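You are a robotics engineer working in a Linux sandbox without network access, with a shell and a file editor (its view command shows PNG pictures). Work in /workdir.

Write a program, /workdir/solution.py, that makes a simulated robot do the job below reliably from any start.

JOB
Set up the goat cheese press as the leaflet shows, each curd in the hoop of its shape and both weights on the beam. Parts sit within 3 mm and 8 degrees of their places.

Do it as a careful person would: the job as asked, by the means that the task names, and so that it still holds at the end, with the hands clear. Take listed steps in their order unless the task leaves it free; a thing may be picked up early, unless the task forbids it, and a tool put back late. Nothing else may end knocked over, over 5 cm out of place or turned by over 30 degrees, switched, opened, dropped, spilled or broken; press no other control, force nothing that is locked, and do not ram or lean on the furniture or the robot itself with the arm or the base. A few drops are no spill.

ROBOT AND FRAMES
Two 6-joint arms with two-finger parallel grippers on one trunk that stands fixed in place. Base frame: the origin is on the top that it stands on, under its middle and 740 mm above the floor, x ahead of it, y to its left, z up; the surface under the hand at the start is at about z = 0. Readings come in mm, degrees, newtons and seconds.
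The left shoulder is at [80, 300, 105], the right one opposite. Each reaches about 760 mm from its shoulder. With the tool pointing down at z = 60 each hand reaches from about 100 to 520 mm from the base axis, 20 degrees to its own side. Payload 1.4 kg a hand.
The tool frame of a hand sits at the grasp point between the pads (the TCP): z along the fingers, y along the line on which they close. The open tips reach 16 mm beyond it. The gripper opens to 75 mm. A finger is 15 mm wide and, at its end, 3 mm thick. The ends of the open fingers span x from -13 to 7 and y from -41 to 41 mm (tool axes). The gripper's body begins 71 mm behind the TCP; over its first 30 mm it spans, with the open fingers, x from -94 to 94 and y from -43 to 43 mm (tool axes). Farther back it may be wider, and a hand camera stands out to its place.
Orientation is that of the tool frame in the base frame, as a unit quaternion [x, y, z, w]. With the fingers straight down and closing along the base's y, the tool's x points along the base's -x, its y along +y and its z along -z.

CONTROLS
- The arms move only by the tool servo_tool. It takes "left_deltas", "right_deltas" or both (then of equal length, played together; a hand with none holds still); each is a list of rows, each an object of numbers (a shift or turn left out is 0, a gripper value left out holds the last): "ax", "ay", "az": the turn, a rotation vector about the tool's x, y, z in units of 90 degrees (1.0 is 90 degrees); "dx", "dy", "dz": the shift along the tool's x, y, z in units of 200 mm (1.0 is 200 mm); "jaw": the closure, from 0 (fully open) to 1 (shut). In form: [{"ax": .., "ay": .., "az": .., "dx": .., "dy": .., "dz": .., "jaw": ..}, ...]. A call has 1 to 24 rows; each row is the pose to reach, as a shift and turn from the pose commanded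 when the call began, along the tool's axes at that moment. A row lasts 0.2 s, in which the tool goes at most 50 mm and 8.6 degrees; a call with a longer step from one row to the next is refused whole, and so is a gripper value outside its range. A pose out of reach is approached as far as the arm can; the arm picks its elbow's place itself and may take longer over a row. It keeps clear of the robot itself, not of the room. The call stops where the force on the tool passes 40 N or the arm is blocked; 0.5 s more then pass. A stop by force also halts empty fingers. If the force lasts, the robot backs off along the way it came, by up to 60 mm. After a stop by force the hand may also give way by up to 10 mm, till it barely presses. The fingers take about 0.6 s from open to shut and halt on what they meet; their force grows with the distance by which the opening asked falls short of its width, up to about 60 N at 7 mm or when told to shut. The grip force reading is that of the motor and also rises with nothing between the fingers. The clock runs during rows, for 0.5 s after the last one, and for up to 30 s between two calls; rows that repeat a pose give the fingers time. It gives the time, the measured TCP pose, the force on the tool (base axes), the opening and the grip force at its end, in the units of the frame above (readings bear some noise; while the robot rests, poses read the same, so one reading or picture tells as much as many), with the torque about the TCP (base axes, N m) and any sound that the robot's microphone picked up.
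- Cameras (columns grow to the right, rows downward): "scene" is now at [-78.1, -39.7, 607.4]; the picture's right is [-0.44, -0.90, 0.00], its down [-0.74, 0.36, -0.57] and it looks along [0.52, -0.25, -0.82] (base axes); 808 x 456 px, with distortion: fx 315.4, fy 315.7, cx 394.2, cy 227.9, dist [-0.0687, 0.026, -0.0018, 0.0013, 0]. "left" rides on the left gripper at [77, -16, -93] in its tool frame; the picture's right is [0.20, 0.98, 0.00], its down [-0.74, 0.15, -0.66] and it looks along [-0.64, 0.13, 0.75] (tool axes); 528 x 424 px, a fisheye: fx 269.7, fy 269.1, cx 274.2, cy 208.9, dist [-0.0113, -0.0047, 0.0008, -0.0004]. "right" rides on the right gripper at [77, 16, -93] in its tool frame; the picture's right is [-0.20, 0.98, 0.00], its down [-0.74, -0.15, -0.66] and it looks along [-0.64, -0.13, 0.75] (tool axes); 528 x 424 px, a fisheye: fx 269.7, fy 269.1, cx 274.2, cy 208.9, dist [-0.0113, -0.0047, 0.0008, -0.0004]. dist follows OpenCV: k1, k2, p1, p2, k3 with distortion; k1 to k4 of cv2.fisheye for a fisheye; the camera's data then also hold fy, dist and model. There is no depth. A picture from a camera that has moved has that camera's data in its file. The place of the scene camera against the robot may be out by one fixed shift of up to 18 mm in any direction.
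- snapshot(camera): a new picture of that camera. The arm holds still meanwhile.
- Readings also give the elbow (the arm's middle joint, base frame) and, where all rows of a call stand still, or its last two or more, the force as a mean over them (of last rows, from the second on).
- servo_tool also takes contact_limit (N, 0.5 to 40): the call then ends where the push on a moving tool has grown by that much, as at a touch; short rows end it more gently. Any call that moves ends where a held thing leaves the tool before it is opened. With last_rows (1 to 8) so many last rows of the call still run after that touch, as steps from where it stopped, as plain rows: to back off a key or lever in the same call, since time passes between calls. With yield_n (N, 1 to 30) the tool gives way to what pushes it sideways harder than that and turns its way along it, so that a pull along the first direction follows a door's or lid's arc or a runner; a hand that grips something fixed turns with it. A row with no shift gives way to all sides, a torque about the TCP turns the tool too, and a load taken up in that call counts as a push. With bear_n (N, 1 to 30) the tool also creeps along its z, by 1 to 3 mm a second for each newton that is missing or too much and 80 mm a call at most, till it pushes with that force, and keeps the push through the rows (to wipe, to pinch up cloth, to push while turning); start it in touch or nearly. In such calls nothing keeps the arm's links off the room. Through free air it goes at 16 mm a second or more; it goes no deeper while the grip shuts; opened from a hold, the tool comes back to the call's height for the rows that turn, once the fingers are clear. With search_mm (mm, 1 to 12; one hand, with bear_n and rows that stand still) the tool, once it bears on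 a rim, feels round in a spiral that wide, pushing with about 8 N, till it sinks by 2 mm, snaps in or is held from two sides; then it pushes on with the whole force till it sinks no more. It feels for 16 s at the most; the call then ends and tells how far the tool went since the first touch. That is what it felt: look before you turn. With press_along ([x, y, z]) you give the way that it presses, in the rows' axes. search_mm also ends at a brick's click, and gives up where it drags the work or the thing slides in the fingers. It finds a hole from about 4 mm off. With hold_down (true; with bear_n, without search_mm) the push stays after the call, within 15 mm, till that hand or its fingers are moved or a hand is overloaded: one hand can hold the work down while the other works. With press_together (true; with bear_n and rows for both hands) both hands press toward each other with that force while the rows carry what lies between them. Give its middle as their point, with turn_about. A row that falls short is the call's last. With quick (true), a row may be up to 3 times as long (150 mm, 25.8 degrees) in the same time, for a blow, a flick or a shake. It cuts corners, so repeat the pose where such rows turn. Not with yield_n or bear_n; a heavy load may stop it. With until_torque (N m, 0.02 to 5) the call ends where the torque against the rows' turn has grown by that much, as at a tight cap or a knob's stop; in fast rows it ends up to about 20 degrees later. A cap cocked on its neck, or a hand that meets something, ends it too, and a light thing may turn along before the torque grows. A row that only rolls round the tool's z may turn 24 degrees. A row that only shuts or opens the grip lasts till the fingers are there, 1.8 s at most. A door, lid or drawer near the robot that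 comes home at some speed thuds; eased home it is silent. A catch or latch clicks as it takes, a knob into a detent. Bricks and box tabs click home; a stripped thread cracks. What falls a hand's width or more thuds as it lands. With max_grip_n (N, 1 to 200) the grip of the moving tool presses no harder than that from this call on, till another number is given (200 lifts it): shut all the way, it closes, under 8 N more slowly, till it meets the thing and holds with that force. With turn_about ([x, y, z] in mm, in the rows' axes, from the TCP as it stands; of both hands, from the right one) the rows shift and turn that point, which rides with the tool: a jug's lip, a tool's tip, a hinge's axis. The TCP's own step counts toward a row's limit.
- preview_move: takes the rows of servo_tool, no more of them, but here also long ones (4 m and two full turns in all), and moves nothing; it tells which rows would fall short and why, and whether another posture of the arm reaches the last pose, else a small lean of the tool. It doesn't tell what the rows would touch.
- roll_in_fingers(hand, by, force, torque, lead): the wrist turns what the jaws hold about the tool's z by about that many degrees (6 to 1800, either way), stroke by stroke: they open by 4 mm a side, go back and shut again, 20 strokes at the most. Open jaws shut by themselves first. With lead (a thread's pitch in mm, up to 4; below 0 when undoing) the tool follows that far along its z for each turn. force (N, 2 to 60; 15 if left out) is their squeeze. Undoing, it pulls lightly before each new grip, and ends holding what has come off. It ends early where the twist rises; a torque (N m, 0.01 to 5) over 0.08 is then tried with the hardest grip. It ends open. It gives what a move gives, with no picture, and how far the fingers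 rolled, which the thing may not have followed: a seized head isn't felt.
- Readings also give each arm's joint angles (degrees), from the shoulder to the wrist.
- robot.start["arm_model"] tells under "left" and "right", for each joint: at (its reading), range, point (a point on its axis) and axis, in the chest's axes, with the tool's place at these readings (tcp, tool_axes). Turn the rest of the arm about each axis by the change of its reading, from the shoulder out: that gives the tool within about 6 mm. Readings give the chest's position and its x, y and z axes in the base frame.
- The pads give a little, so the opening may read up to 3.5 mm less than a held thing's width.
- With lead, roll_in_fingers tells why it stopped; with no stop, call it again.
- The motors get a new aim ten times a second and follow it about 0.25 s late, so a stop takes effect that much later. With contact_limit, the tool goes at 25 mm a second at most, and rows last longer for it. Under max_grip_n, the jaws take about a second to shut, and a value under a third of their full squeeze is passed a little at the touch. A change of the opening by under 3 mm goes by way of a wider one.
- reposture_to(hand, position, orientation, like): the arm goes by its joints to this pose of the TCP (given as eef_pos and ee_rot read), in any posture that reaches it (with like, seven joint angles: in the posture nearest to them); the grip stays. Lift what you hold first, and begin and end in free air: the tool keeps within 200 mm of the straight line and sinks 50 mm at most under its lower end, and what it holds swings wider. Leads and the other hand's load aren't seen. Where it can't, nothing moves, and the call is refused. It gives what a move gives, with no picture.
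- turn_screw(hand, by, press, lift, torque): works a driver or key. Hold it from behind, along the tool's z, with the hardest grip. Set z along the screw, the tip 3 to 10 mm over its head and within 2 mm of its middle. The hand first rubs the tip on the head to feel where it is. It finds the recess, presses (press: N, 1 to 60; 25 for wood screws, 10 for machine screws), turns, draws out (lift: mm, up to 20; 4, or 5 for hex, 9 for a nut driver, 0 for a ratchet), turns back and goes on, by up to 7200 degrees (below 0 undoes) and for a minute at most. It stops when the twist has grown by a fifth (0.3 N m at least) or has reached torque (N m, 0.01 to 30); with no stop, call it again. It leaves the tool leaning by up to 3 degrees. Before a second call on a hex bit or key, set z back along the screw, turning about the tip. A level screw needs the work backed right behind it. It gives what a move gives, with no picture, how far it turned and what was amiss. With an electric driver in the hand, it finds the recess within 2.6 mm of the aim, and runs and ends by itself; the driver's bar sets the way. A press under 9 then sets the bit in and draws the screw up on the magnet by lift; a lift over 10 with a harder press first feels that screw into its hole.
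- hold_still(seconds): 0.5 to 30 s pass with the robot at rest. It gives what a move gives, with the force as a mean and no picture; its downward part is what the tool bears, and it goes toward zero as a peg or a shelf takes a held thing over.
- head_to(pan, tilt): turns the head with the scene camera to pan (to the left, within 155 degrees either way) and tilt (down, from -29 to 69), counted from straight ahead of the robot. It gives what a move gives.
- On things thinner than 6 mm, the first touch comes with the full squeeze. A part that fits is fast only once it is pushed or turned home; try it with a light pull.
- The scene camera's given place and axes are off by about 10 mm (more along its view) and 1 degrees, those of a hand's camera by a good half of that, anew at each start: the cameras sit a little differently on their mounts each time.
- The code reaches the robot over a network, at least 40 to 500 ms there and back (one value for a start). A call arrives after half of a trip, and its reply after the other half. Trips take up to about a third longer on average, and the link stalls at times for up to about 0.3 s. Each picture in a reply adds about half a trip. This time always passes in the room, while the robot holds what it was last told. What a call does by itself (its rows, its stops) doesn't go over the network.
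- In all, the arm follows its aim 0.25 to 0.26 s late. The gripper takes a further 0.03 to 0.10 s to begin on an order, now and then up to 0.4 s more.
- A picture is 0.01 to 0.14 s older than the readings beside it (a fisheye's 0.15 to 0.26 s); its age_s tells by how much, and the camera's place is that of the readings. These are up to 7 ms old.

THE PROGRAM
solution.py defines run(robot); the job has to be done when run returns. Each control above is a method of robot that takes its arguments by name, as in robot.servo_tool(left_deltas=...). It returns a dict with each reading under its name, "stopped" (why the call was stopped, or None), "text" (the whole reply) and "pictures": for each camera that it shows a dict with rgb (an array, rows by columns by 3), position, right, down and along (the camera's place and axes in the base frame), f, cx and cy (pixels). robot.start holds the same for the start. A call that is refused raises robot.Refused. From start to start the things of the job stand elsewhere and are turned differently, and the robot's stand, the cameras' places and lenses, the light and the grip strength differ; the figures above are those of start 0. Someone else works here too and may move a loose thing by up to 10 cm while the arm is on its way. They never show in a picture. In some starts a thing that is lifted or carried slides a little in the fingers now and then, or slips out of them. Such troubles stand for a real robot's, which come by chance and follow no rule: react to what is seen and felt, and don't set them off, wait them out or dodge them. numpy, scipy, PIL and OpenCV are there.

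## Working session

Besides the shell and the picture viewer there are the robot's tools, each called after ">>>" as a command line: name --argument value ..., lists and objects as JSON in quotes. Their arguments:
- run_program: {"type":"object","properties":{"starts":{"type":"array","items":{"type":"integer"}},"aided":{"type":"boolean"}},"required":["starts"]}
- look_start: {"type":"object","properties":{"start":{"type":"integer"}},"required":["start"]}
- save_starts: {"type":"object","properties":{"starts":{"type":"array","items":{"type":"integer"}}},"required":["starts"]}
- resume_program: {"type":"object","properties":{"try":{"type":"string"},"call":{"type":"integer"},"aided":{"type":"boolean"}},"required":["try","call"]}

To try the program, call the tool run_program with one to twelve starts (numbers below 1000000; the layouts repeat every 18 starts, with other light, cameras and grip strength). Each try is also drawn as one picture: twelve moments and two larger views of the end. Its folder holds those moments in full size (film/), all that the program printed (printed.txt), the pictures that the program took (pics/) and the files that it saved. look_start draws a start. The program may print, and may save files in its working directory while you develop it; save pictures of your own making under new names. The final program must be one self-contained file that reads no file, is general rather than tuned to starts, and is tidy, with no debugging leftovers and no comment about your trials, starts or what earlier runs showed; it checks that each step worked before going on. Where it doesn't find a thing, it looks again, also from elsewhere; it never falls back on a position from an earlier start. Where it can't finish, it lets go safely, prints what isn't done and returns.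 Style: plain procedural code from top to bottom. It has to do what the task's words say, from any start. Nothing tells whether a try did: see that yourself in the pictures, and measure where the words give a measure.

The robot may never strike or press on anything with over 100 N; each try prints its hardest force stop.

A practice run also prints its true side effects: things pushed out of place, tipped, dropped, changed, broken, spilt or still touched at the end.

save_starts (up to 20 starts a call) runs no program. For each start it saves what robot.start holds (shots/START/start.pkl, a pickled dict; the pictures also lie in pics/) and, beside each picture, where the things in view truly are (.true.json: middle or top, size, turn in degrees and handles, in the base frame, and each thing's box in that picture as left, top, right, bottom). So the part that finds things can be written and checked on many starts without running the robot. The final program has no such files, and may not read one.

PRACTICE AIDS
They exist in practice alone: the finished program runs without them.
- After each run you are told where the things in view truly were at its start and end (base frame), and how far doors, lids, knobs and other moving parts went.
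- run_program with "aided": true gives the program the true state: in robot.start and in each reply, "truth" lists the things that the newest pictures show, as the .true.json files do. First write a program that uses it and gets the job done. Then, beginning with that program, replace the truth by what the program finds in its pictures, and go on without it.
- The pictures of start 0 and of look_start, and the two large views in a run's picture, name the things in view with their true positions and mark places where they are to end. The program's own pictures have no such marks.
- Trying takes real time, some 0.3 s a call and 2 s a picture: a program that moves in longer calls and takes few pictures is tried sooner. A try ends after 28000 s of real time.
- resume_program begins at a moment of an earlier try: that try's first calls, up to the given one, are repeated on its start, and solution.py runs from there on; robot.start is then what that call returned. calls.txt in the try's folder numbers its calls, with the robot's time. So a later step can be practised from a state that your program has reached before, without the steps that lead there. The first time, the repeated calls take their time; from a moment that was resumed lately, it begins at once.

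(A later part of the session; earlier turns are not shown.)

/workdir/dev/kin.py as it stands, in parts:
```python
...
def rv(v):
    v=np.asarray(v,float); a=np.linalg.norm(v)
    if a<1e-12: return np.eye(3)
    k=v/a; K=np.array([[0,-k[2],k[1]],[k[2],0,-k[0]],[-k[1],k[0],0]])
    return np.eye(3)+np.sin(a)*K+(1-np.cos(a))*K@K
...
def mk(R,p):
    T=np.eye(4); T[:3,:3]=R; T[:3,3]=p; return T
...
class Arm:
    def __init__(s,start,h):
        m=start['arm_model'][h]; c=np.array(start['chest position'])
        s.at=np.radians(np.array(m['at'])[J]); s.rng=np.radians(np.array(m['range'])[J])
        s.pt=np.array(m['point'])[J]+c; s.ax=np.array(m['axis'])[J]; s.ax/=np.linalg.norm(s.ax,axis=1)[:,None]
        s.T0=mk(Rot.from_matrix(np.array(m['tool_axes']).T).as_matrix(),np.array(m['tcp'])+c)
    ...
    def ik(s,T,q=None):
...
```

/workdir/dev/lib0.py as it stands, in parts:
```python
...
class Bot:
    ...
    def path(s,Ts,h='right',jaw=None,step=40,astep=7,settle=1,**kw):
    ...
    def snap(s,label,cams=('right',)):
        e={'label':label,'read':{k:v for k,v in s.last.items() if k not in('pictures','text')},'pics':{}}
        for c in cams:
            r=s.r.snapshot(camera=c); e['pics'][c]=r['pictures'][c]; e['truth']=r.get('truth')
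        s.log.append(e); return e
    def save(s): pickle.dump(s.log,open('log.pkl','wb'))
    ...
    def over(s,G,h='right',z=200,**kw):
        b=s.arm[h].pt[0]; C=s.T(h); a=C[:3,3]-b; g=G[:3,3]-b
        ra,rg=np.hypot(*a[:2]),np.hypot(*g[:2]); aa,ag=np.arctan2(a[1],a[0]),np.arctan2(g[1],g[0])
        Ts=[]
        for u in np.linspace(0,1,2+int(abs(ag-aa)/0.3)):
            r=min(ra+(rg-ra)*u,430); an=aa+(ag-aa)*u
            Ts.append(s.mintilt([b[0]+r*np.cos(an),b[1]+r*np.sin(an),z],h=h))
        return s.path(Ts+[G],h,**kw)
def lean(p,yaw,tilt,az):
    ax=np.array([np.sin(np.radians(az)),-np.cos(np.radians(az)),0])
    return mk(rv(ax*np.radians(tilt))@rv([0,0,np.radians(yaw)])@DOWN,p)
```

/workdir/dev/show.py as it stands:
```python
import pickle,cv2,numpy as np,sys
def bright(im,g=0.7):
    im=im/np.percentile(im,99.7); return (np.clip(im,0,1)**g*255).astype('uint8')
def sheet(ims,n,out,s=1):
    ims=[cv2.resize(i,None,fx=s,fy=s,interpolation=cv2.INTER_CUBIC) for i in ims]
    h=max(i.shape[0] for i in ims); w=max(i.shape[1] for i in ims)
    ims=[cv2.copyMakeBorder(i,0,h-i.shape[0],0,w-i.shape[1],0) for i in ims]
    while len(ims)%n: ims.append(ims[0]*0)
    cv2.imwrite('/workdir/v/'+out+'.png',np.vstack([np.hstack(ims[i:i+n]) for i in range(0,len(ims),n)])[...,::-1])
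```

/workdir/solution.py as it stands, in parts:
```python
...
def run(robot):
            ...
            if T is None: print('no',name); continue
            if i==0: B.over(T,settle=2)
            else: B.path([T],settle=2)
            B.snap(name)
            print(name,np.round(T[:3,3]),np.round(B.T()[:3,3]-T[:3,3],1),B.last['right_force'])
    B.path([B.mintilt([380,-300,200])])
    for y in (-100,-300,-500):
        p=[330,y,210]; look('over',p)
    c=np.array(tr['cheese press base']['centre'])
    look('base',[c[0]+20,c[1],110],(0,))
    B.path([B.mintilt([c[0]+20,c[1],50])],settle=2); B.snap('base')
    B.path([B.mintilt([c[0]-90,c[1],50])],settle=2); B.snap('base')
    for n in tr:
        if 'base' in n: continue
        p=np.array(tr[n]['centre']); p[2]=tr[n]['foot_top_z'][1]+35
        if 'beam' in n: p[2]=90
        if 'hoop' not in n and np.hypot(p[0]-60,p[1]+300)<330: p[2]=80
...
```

View /workdir/v/a.png

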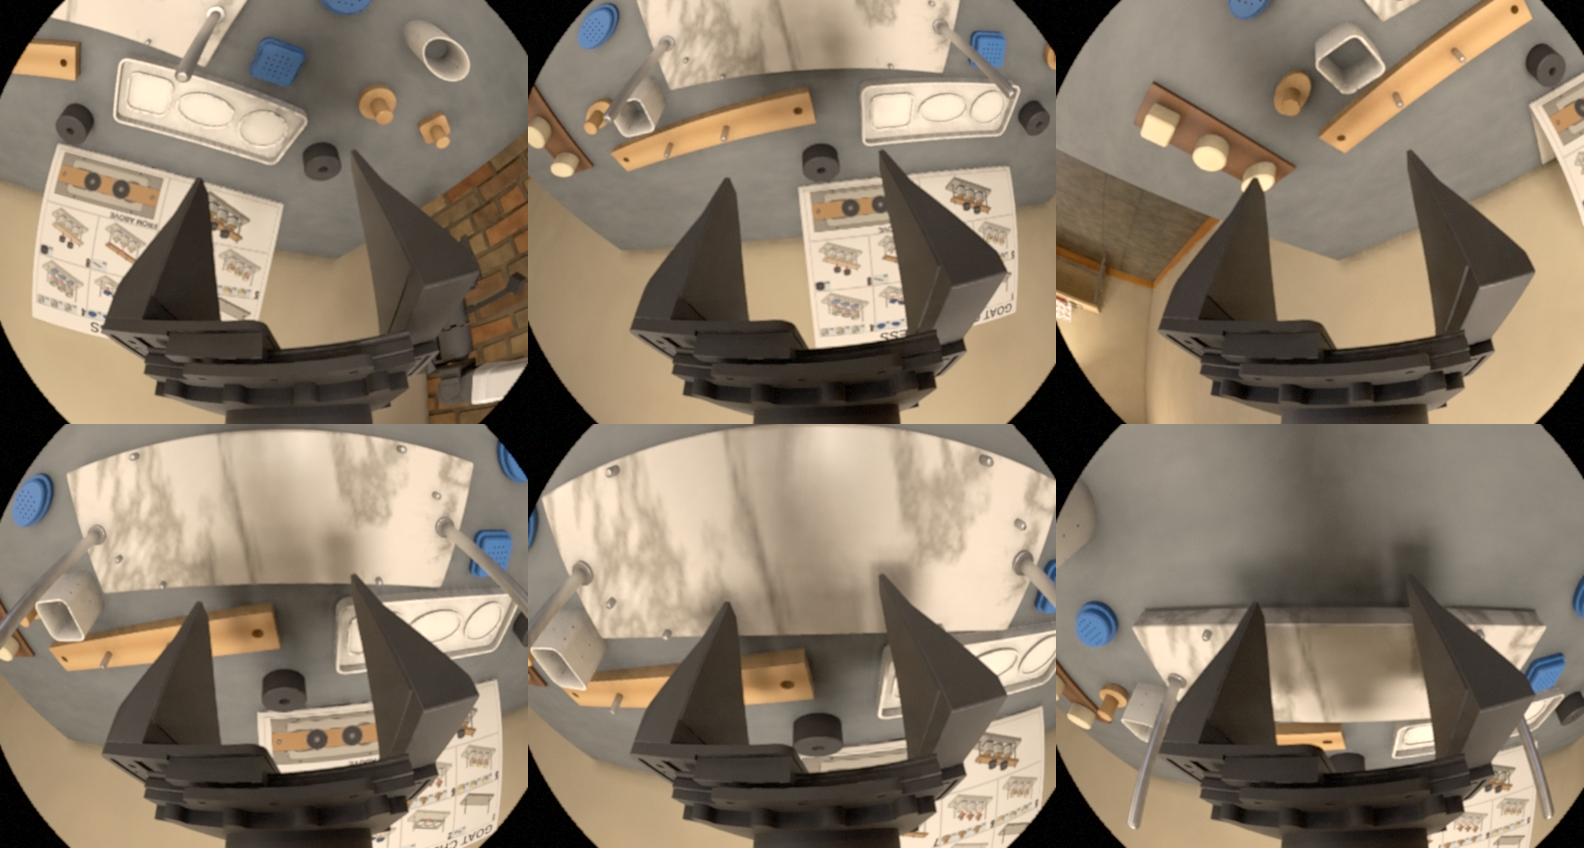

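View /workdir/v/b.png

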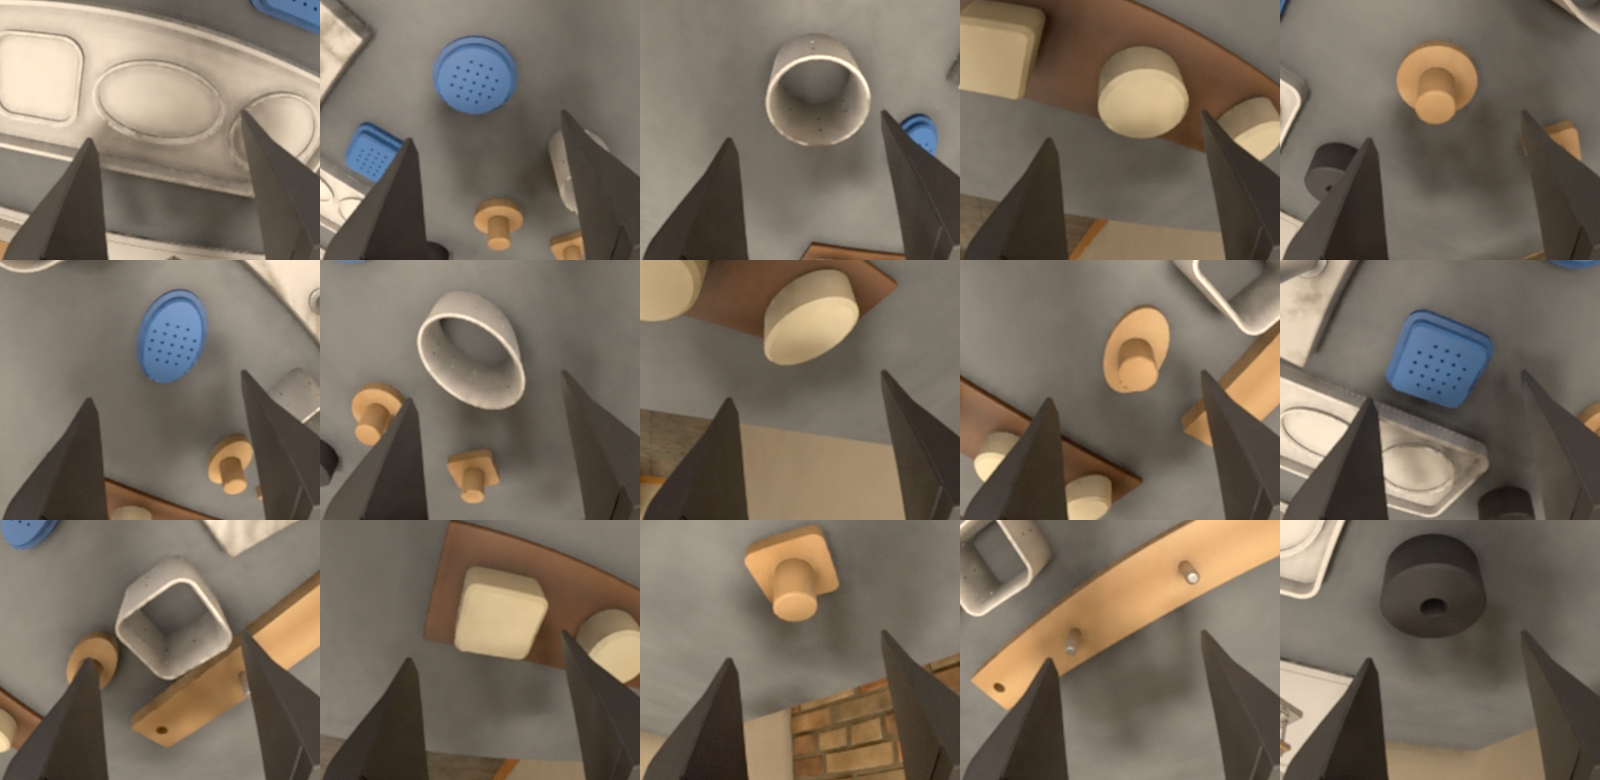

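View /workdir/v/c.png

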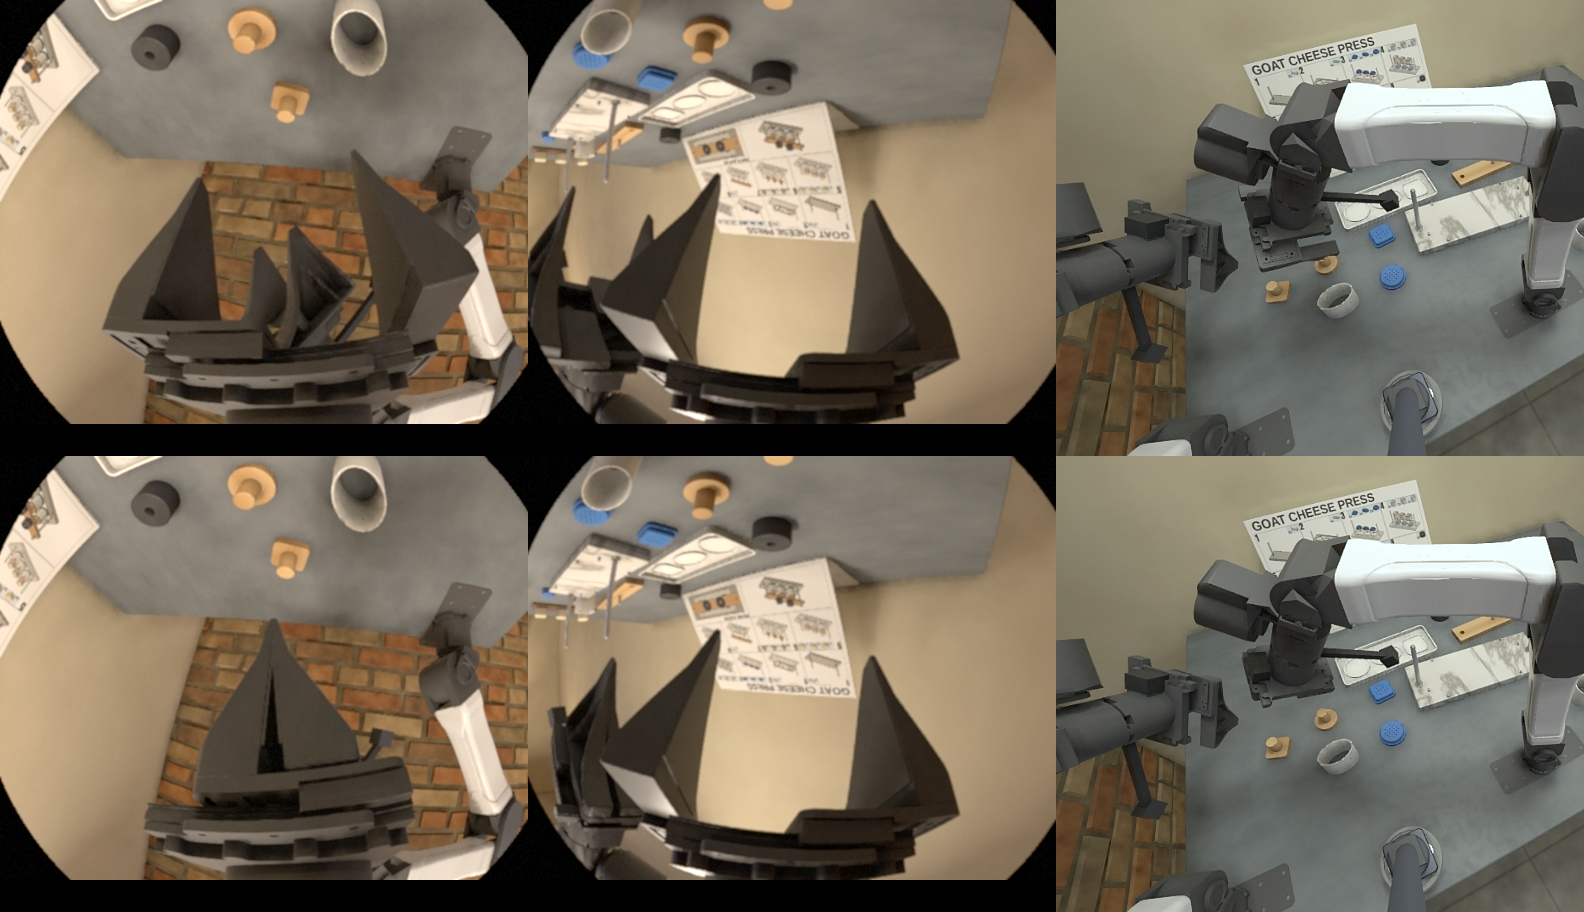

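```bash
cd /workdir/dev; python3 -c "
from show import *
L=pickle.load(open('../runs/004_start0/log.pkl','rb'))
ims=[bright(e['pics']['right']['rgb'],1.3) for e in L]
sheet([ims[6][:280]],1,'a',3)
sheet([ims[i][y:y+130,x:x+130] for i,x,y in [(7,200,55),(15,205,75),(9,225,70),(17,225,70),(13,215,35),(18,200,30),(20,195,40),(16,220,70)]],4,'b',3)
"
```

```text
(no output)
```

View /workdir/v/a.png

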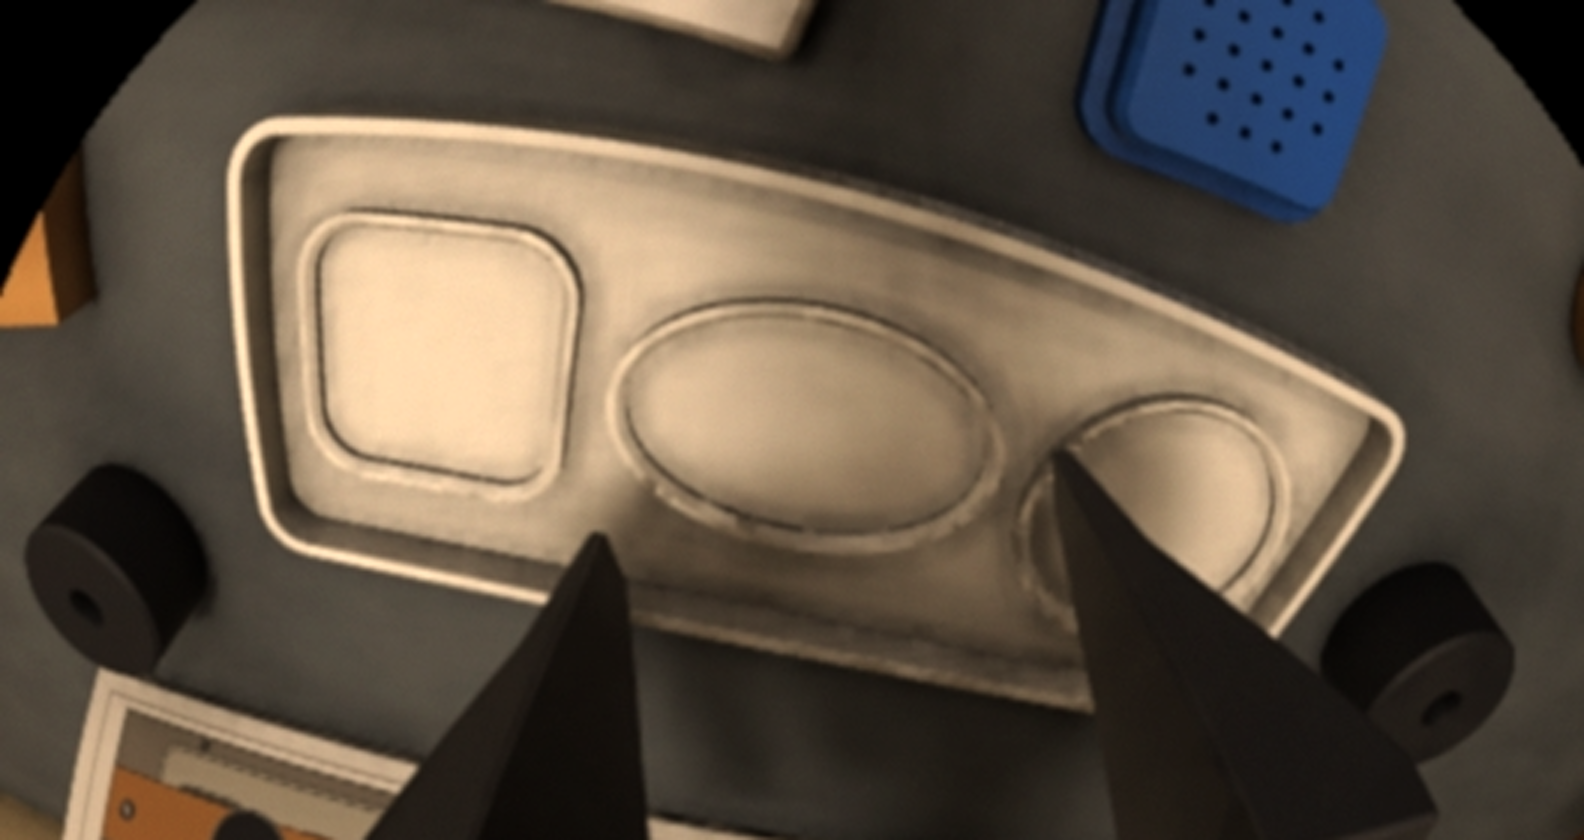

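View /workdir/v/b.png

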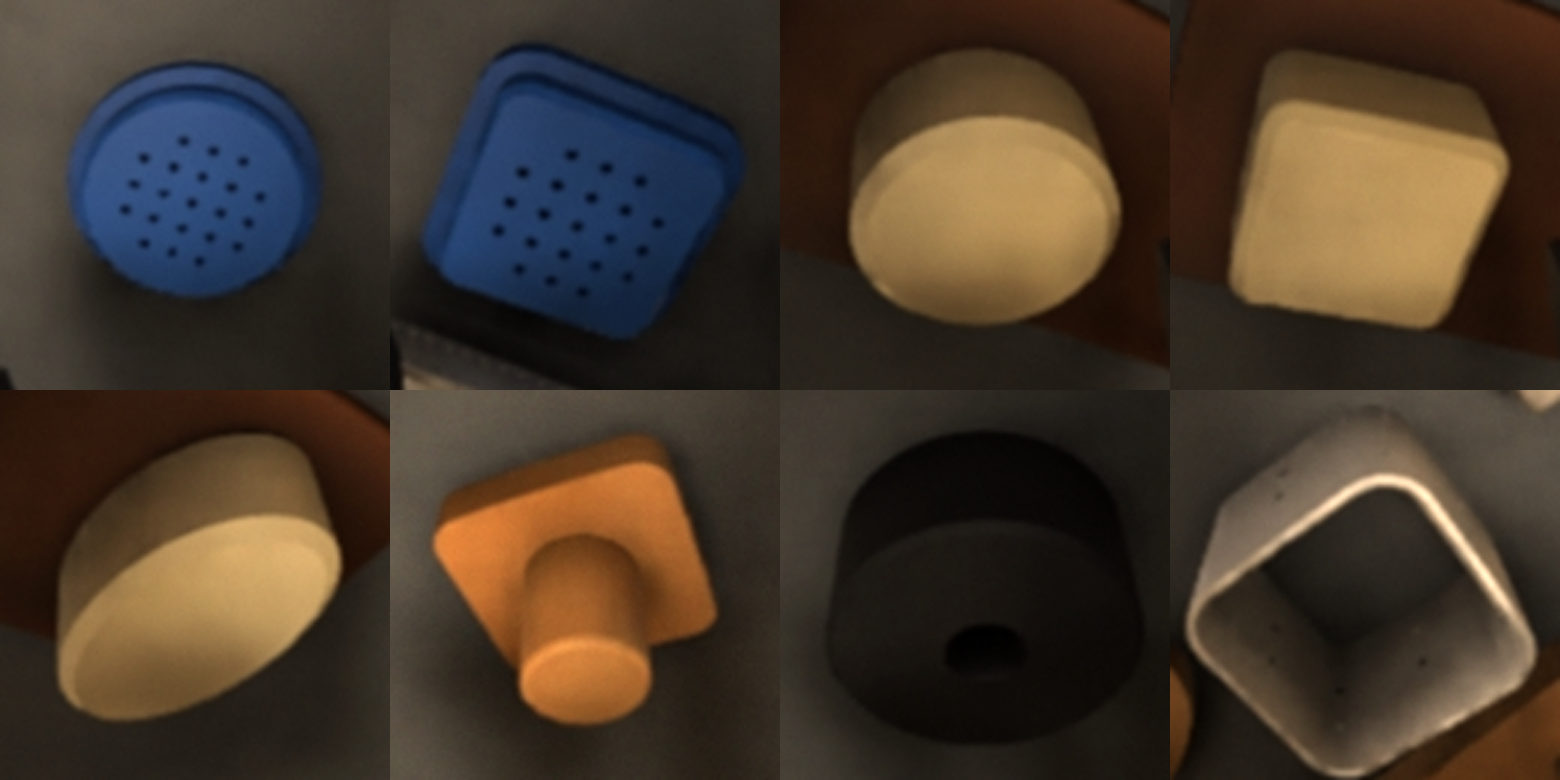

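```bash
cd /workdir/dev; cat > vis0.py <<'E'
import numpy as np, cv2
from kin import *
def camT(p): 
    R=Rot.from_matrix(np.array([p['right'],p['down'],p['along']]).T).as_matrix(); return mk(R,p['position'])
def inv(T): return mk(T[:3,:3].T,-T[:3,:3].T@T[:3,3])
def app(T,P): return P@T[:3,:3].T+T[:3,3]
def proj(p,X):
    d=p['dist']
    if p['model']=='fisheye':
        r=np.hypot(X[...,0],X[...,1])+1e-9; t=np.arctan2(r,X[...,2]); t2=t*t
        s=t*(1+t2*(d[0]+t2*(d[1]+t2*(d[2]+t2*d[3]))))/r; x=X[...,0]*s; y=X[...,1]*s
    else:
        z=np.maximum(X[...,2],1e-3); a=X[...,0]/z; b=X[...,1]/z; r2=a*a+b*b; k=1+r2*(d[0]+r2*(d[1]+r2*d[4]))
        x=a*k+2*d[2]*a*b+d[3]*(r2+2*a*a); y=b*k+d[2]*(r2+2*b*b)+2*d[3]*a*b
    return np.stack([p['f']*x+p['cx'],p['fy']*y+p['cy']],-1)
def rays(p,uv):
    K=np.array([[p['f'],0,p['cx']],[0,p['fy'],p['cy']],[0,0,1]]); uv=np.asarray(uv,float).reshape(-1,1,2)
    n=(cv2.fisheye.undistortPoints if p['model']=='fisheye' else cv2.undistortPoints)(uv,K,np.asarray(p['dist'],float)).reshape(-1,2)
    n=np.c_[n,np.ones(len(n))]; return n/np.linalg.norm(n,axis=1)[:,None]
def outline(sh,o,n):
    """sh=(a,b,r): r<0 ellipse. returns points,normals"""
    a,b,r=sh
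    if r<0:
        t=(np.arange(n)+.5)*2*np.pi/n; a+=o;b+=o
        N=np.c_[b*np.cos(t),a*np.sin(t)]; return np.c_[a*np.cos(t),b*np.sin(t)],N/np.linalg.norm(N,axis=1)[:,None]
    na,nb,nc=n; P=[];N=[]
    rr=max(r+o,0); A=a+o-rr; B=b+o-rr
    for k,(sx,sy) in enumerate([(1,1),(-1,1),(-1,-1),(1,-1)]):
        t=k*np.pi/2; m=nb if k%2==0 else na; u=(np.arange(m)+.5)/m*2-1
        nn=np.array([np.cos(t),np.sin(t)]); tt=np.array([-nn[1],nn[0]])
        P.append(nn*((a if k%2==0 else b)+o)+np.outer(u*(B if k%2==0 else A),tt)); N.append(np.tile(nn,(m,1)))
        t=t+(np.arange(nc)+.5)/max(nc,1)*np.pi/2; c=np.c_[np.cos(t),np.sin(t)]
        P.append([sx*A,sy*B]+rr*c); N.append(c)
    return np.vstack(P),np.vstack(N)
class Model:
    def __init__(s): s.P=[];s.Tn=[];s.N1=[];s.N2=[];s.tag=[];s.solids=[];s.walls=[];s.names=[]
    def loft(s,name,sh,n,chain,c=(0,0),skip=()):
        """chain from bottom outside going up and inward; first and last entries only give directions"""
        ch=np.array(chain,float); d=np.diff(ch,axis=0); d/=np.linalg.norm(d,axis=1)[:,None]+1e-9; fn=np.c_[d[:,1],-d[:,0]]
        for i in range(1,len(ch)-1):
            P,N=outline(sh,ch[i,0],n); m=len(P); P3=np.c_[P+c,np.full(m,ch[i,1])]
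            if i<len(ch)-2 and fn[i,0]>0.99 and ch[i+1,1]-ch[i,1]>5 and sh[2]!=0:
                Pd,Nd=outline(sh,ch[i,0],90 if sh[2]<0 else (1,1,16)); s.walls.append((Pd+c,Nd,ch[i,1],ch[i+1,1],len(s.names))); s.names.append(f'{name}s{i}')
            if i in skip: continue
            s.P.append(P3); s.Tn.append(np.c_[-N[:,1],N[:,0],np.zeros(m)])
            s.N1.append(np.c_[N*fn[i-1,0],np.full(m,fn[i-1,1])]); s.N2.append(np.c_[N*fn[i,0],np.full(m,fn[i,1])])
            s.tag.append(np.full(m,len(s.names))); s.names.append(f'{name}{i}')
    def solid(s,sh,o,z0,z1,c=(0,0),hole=None):
        def hp(sh,o):
            P,N=outline(sh,o,24 if sh[2]<0 else (1,1,3)); return N,((P+c)*N).sum(1)
        s.solids.append((hp(sh,o-0.5),z0,z1-0.2,None if hole is None else hp(sh,hole+0.5)))
    def done(s):
        for k in('P','Tn','N1','N2'): setattr(s,k,np.vstack(getattr(s,k)))
        s.tag=np.concatenate(s.tag); return s
    def edges(s,C):
        """all candidate points for a camera at C (model frame): P, tangent, facing flag, tag"""
        V=C-s.P; V/=np.linalg.norm(V,axis=1)[:,None]; f1=(V*s.N1).sum(1); f2=(V*s.N2).sum(1)
        P=[s.P];T=[s.Tn];ok=[(np.maximum(f1,f2)>0.12)];tag=[s.tag]
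        for Pd,Nd,z0,z1,t in s.walls:
            f=((C[:2]-Pd)*Nd).sum(1); g=np.roll(f,-1); m=int(min(max(2,(round(z1-z0,0))//4),16)); z=z0+(z1-z0)*(np.arange(m)+1)/(m+1)
            for sg in(1,-1):
                i=np.nonzero((sg*f>0)&(sg*g<=0))[0]; good=len(i)==1; i=i[0] if good else 0
                w=f[i]/(f[i]-g[i]) if good else 0; p=Pd[i]*(1-w)+Pd[(i+1)%len(f)]*w
                P.append(np.c_[np.tile(p,(m,1)),z]); T.append(np.tile([0,0,sg*1.],(m,1))); ok.append(np.full(m,good)); tag.append(np.full(m,t))
        return np.vstack(P),np.vstack(T),np.concatenate(ok),np.concatenate(tag)
    def hides(s,P,C):
        D=C-P; out=np.zeros(len(P),bool)
        def span(h):
            N,d=h; a=D[:,:2]@N.T; b=d-P[:,:2]@N.T; t=b/np.where(np.abs(a)<1e-9,1e-9,a)
            return np.where(a<0,t,-9).max(1),np.where(a>=0,t,9).min(1)
        for h,z0,z1,hole in s.solids:
            ta,tb=(z0-P[:,2])/D[:,2],(z1-P[:,2])/D[:,2]; lo,hi=span(h)
            lo=np.maximum(np.maximum(lo,np.minimum(ta,tb)),0); hi=np.minimum(np.minimum(hi,np.maximum(ta,tb)),1); hit=hi>lo
            if hole is not None:
                l2,h2=span(hole); hit&=~((l2<=lo)&(h2>=hi))
            out|=hit
        return out
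G=dict(bl=158,bw=60,bh=14,bc=1,rx=140,rr=5,rtip=4,rtr=3,colr=8,colh=3,px=84,py=54,pex=125,pey=25,pr=3,ph=6,
  tl=120.5,tw=50,tr=10,tt=2.5,th=15,tf=3,sx=76,sx2=76,ox=0,ri=1,ro=3.5,rh=2.5,
  R=28.5,oa=35,ob=22.5,sq=26,sr=10,fl=6,fc=1.5,bo=-4,bch=2,bcz=2,pt=15,hw=3,hh=50,co=-4,cc=2,ccz=2,ch=30,fo=-4,fh=10,fbc=1.5,kr=10,kh=40,
  ml=158,mw=24,mh=18,hx=140,hr=6,gx=38,gr=4,gh=40,wr=27.5,wh=31,whr=6,wc=0.7,hp=7.5,hd=1)
def models(g):
    g=type('g',(),g); M={}
    C=lambda r:(r,r,-1)
    m=Model(); sh=(g.bl,g.bw,0); m.loft('slab',sh,(50,20,0),[(-9,0),(0,0),(0,g.bh),(-9,g.bh)],skip=(1,)); m.solid(sh,0,0,g.bh)
    for sx in(1,-1):
        c=(sx*g.rx,0); m.loft('rod',C(g.rr),12,[(3,g.bh+g.colh),(0,g.bh+g.colh),(0,152-g.rtip),(g.rtr-g.rr,152),(-g.rr,152)],c,skip=(1,2)); m.solid(C(g.rr),0,0,151,c)
        m.loft('collar',C(g.colr),12,[(-3,g.bh),(0,g.bh),(0,g.bh+g.colh),(-3,g.bh+g.colh)],c,skip=(2,))
    for c in[(g.px,g.py),(-g.px,g.py),(g.px,-g.py),(-g.px,-g.py),(g.pex,g.pey),(-g.pex,-g.pey)]:
        m.loft('pin',C(g.pr),8,[(-1,g.bh),(0,g.bh),(0,g.bh+g.ph),(-1,g.bh+g.ph)],c,skip=(2,))
    M['cheese press base']=m.done()
    S={'round':(C(g.R),36),'oval':((g.oa,g.ob,-1),36),'square':((g.sq,g.sq,g.sr),(6,6,3))}
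    m=Model(); sh=(g.tl,g.tw,g.tr); m.loft('rim',sh,(36,14,3),[(-9,0),(0,0),(0,g.th),(-g.tt,g.th),(-g.tt,g.tf),(-9,g.tf)],skip=(1,4)); m.solid(sh,0,0,g.th,hole=-g.tt); m.solid(sh,0,0,g.tf)
    for k,x in(('round',-g.sx),('oval',g.ox),('square',g.sx2)):
        m.loft('ring',*S[k],[(9,g.tf),(g.ro,g.tf),(g.ro,g.tf+g.rh),(g.ri,g.tf+g.rh),(g.ri,g.tf),(-9,g.tf)],(x,0),skip=(1,2,3,4) if not RINGS else (1,4))
    M['whey tray']=m.done()
    for k,(sh,n) in S.items():
        m=Model(); m.loft('pl',sh,n,[(-9,0),(-g.fc,0),(0,g.fc),(0,g.fl),(g.bo,g.fl),(g.bo,g.pt-g.bcz),(g.bo-g.bch,g.pt),(-15,g.pt)],skip=(1,)); m.solid(sh,0,0,g.fl); m.solid(sh,g.bo,0,g.pt-g.bcz); m.solid(sh,g.bo-g.bch,0,g.pt)
        M[k+' drain plate']=m.done()
        m=Model(); m.loft('ho',sh,n,[(-9,0),(0,0),(0,g.hh),(-g.hw,g.hh),(-g.hw,0),(0,0)]); m.solid(sh,0,0,g.hh,hole=-g.hw); M[k+' cheese hoop']=m.done()
        m=Model(); m.loft('cu',sh,n,[(-15,0),(g.co-g.cc,0),(g.co,g.ccz),(g.co,g.ch-g.ccz),(g.co-g.cc,g.ch),(-15,g.ch)],skip=(1,4)); m.solid(sh,g.co,0,g.ch-g.ccz); m.solid(sh,g.co-g.cc,0,g.ch); M[k+' curd']=m.done()
        m=Model(); m.loft('fo',sh,n,[(-15,0),(g.fo-g.fbc,0),(g.fo,g.fbc),(g.fo,g.fh),(-15,g.fh)],skip=(1,)); m.solid(sh,g.fo,0,g.fh)
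        m.loft('kn',C(g.kr),20,[(5,g.fh),(0,g.fh),(0,g.kh),(-5,g.kh)]); m.solid(C(g.kr),0,0,g.kh); M[k+' follower']=m.done()
    m=Model(); sh=(g.ml,g.mw,0); m.loft('be',sh,(50,8,0),[(-9,0),(0,0),(0,g.mh),(-9,g.mh)]); m.solid(sh,0,0,g.mh)
    for sx in(1,-1):
        m.loft('hole',C(g.hr),14,[(3,g.mh),(0,g.mh),(0,0)],(sx*g.hx,0))
        m.loft('peg',C(g.gr),10,[(3,g.mh),(0,g.mh),(0,g.gh),(-2,g.gh)],(sx*g.gx,0)); m.solid(C(g.gr),0,0,g.gh,(sx*g.gx,0))
    M['press beam']=m.done()
    m=Model(); m.loft('we',C(g.wr),36,[(-9,0),(0,0),(0,g.wh),(-9,g.wh)]); m.loft('wh',C(g.whr),14,[(3,g.wh),(0,g.wh),(0,0)]); m.solid(C(g.wr),0,0,g.wh); M['iron weight']=m.done()
    return M
RINGS=True
def flat(x,y,z,yaw): return mk(rv([0,0,np.radians(yaw)]),[x,y,z])
def visible(M,objs,Tc,pic,mask=None):
    out=[]; Ci=[app(inv(T),Tc[:3,3]) for n,T in objs]; Ti=inv(Tc); H,W=pic['rgb'].shape[:2]
    for k,(n,T) in enumerate(objs):
        P,Tn,ok,tag=M[n].edges(Ci[k]); X=app(Ti@T,P); uv=proj(pic,X)
        ok=ok&(X[:,2]>0.3*np.linalg.norm(X,axis=1))&(uv[:,0]>3)&(uv[:,0]<W-4)&(uv[:,1]>3)&(uv[:,1]<H-4)
        idx=np.nonzero(ok)[0]
        if mask is not None: idx=idx[mask[uv[idx,1].round().astype(int),uv[idx,0].round().astype(int)]]
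        for j,(n2,T2) in enumerate(objs):
            if len(idx): idx=idx[~M[n2].hides(app(inv(T2)@T,P[idx]),Ci[j])]
        t=proj(pic,app(Ti@T,P[idx]+0.1*Tn[idx]))-uv[idx]; t/=np.linalg.norm(t,axis=1)[:,None]+1e-12
        out.append(dict(idx=idx,P=P[idx],uv=uv[idx],n=np.c_[t[:,1],-t[:,0]],tag=tag[idx]))
    return out
def draw(pic,vis,s=2,g=0.7):
    im=pic['rgb']/np.percentile(pic['rgb'],99.7); im=(np.clip(im,0,1)**g*255).astype('uint8'); im=cv2.resize(im,None,fx=s,fy=s,interpolation=cv2.INTER_CUBIC)
    for v in vis:
        for u in v['uv']: cv2.circle(im,tuple(np.round(((u+.5)*s-.5)*16).astype(int)),14,(255,0,0),-1,cv2.LINE_AA,4)
    return im
E
python3 -c "
from vis0 import *; from show import *
import json
L=pickle.load(open('../runs/004_start0/log.pkl','rb'))
tr=json.load(open('../shots/0/pics/000_scene.true.json'))['things']
objs=[(t['name'],flat(*t['centre'][:2],t['foot_top_z'][0],t['yaw'])) for t in tr]
M=models(G)
ims=[]
for i in [0,1,2,3,5,9]:
    p=L[i]['pics']['right']; ims.append(draw(p,visible(M,objs,camT(p),p),1))
sheet(ims,3,'a')
"
```

```text
(no output)
```

View /workdir/v/a.png

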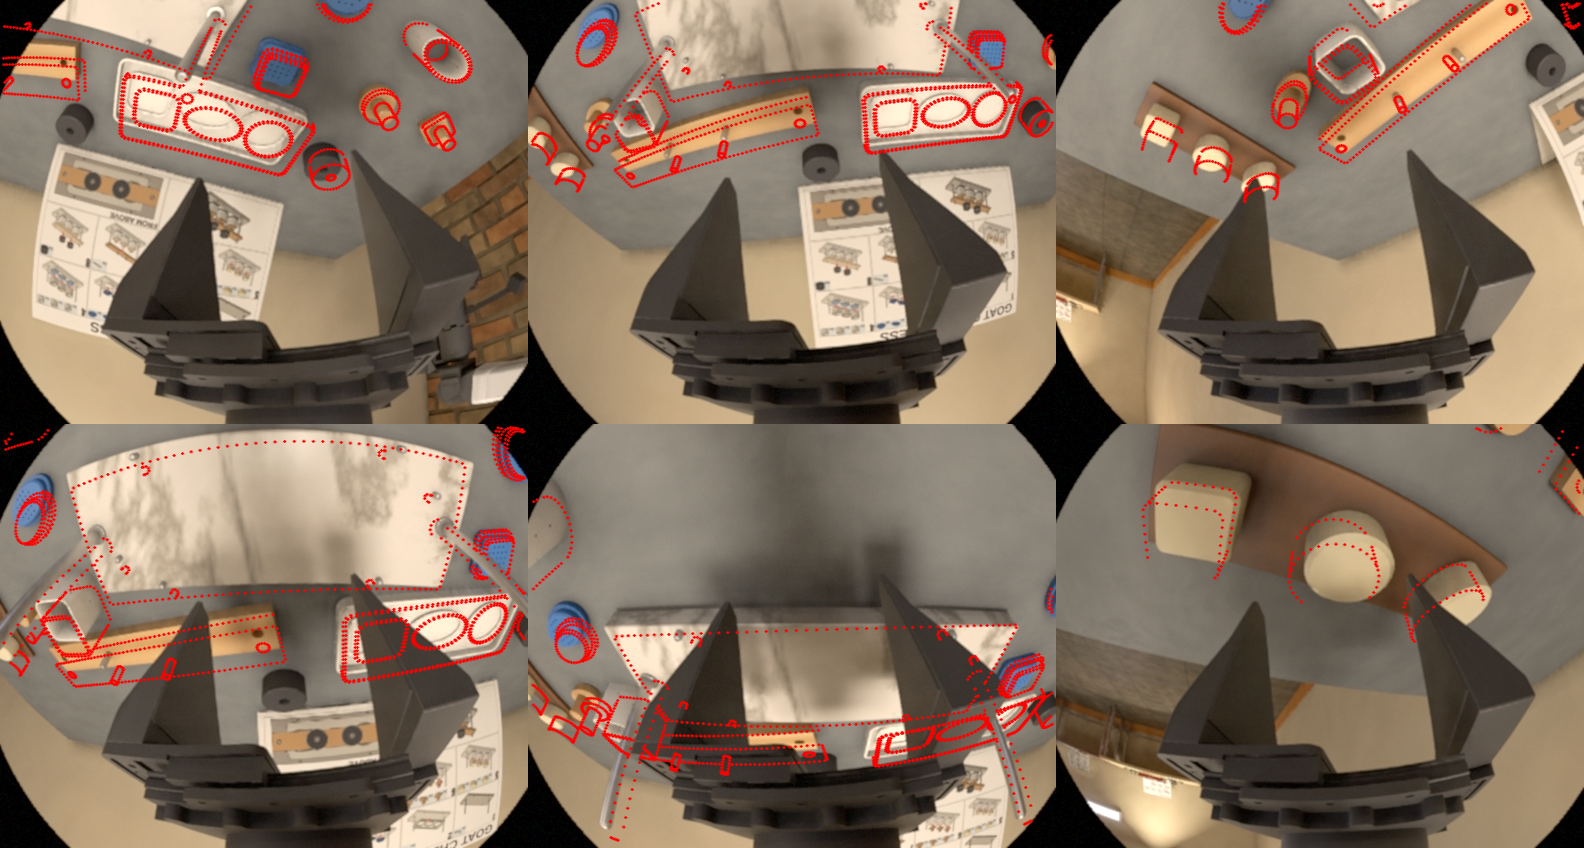

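```bash
cd /workdir; cat > solution.py <<'E'
import sys; sys.path.insert(0,'/workdir/dev')
from lib0 import *
def run(robot):
    B=Bot(robot); rng=np.random.default_rng(1)
    B.truth=robot.start.get('truth')
    B.over(lean([350,-450,260],-30,50,-30),settle=2)
    for j in (0,0.25,0.5,0.75,1,0):
        B.path([B.T()],jaw=j,settle=4); B.snap('jaw')
    n=0
    while n<26:
        az=rng.uniform(-60,55); r=rng.uniform(200,440); z=rng.uniform(190,220)
        p=[60+r*np.cos(np.radians(az)),-300+r*np.sin(np.radians(az)),z]
        T=lean(p,az+rng.uniform(-70,70),rng.uniform(8,30),az+rng.uniform(-20,20))
        if B.arm['right'].ik(T)[1]<3: continue
        B.over(T,z=205,settle=2); B.snap('rand'); n+=1
    c=[t for t in robot.start['truth'] if 'base' in t['name']][0]['centre']
    B.over(lean([c[0]+10,c[1],100],0,5,0),settle=2); B.snap('c')
    for d in ([20,0,0],[0,20,0],[0,0,20]):
        for sg in (1,-1):
            T=lean([c[0]+10,c[1],100],0,5,0); T2=T.copy(); T2[:3,3]+=sg*np.array(d)
            B.path([T2,T],settle=2); B.snap('c')
    for ax in ('dx','dy','dz'):
        for sg in (1,-1):
            out=[]
            for k in range(6):
                p0=B.T()
                B.last=robot.servo_tool(right_deltas=[{ax:sg/200}])
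                D=np.linalg.inv(p0)@B.T(); out.append(np.round(D[:3,3],1).tolist())
            print(ax,sg,out)
            B.snap('c')
    B.save()
E
```

```text
(no output)
```

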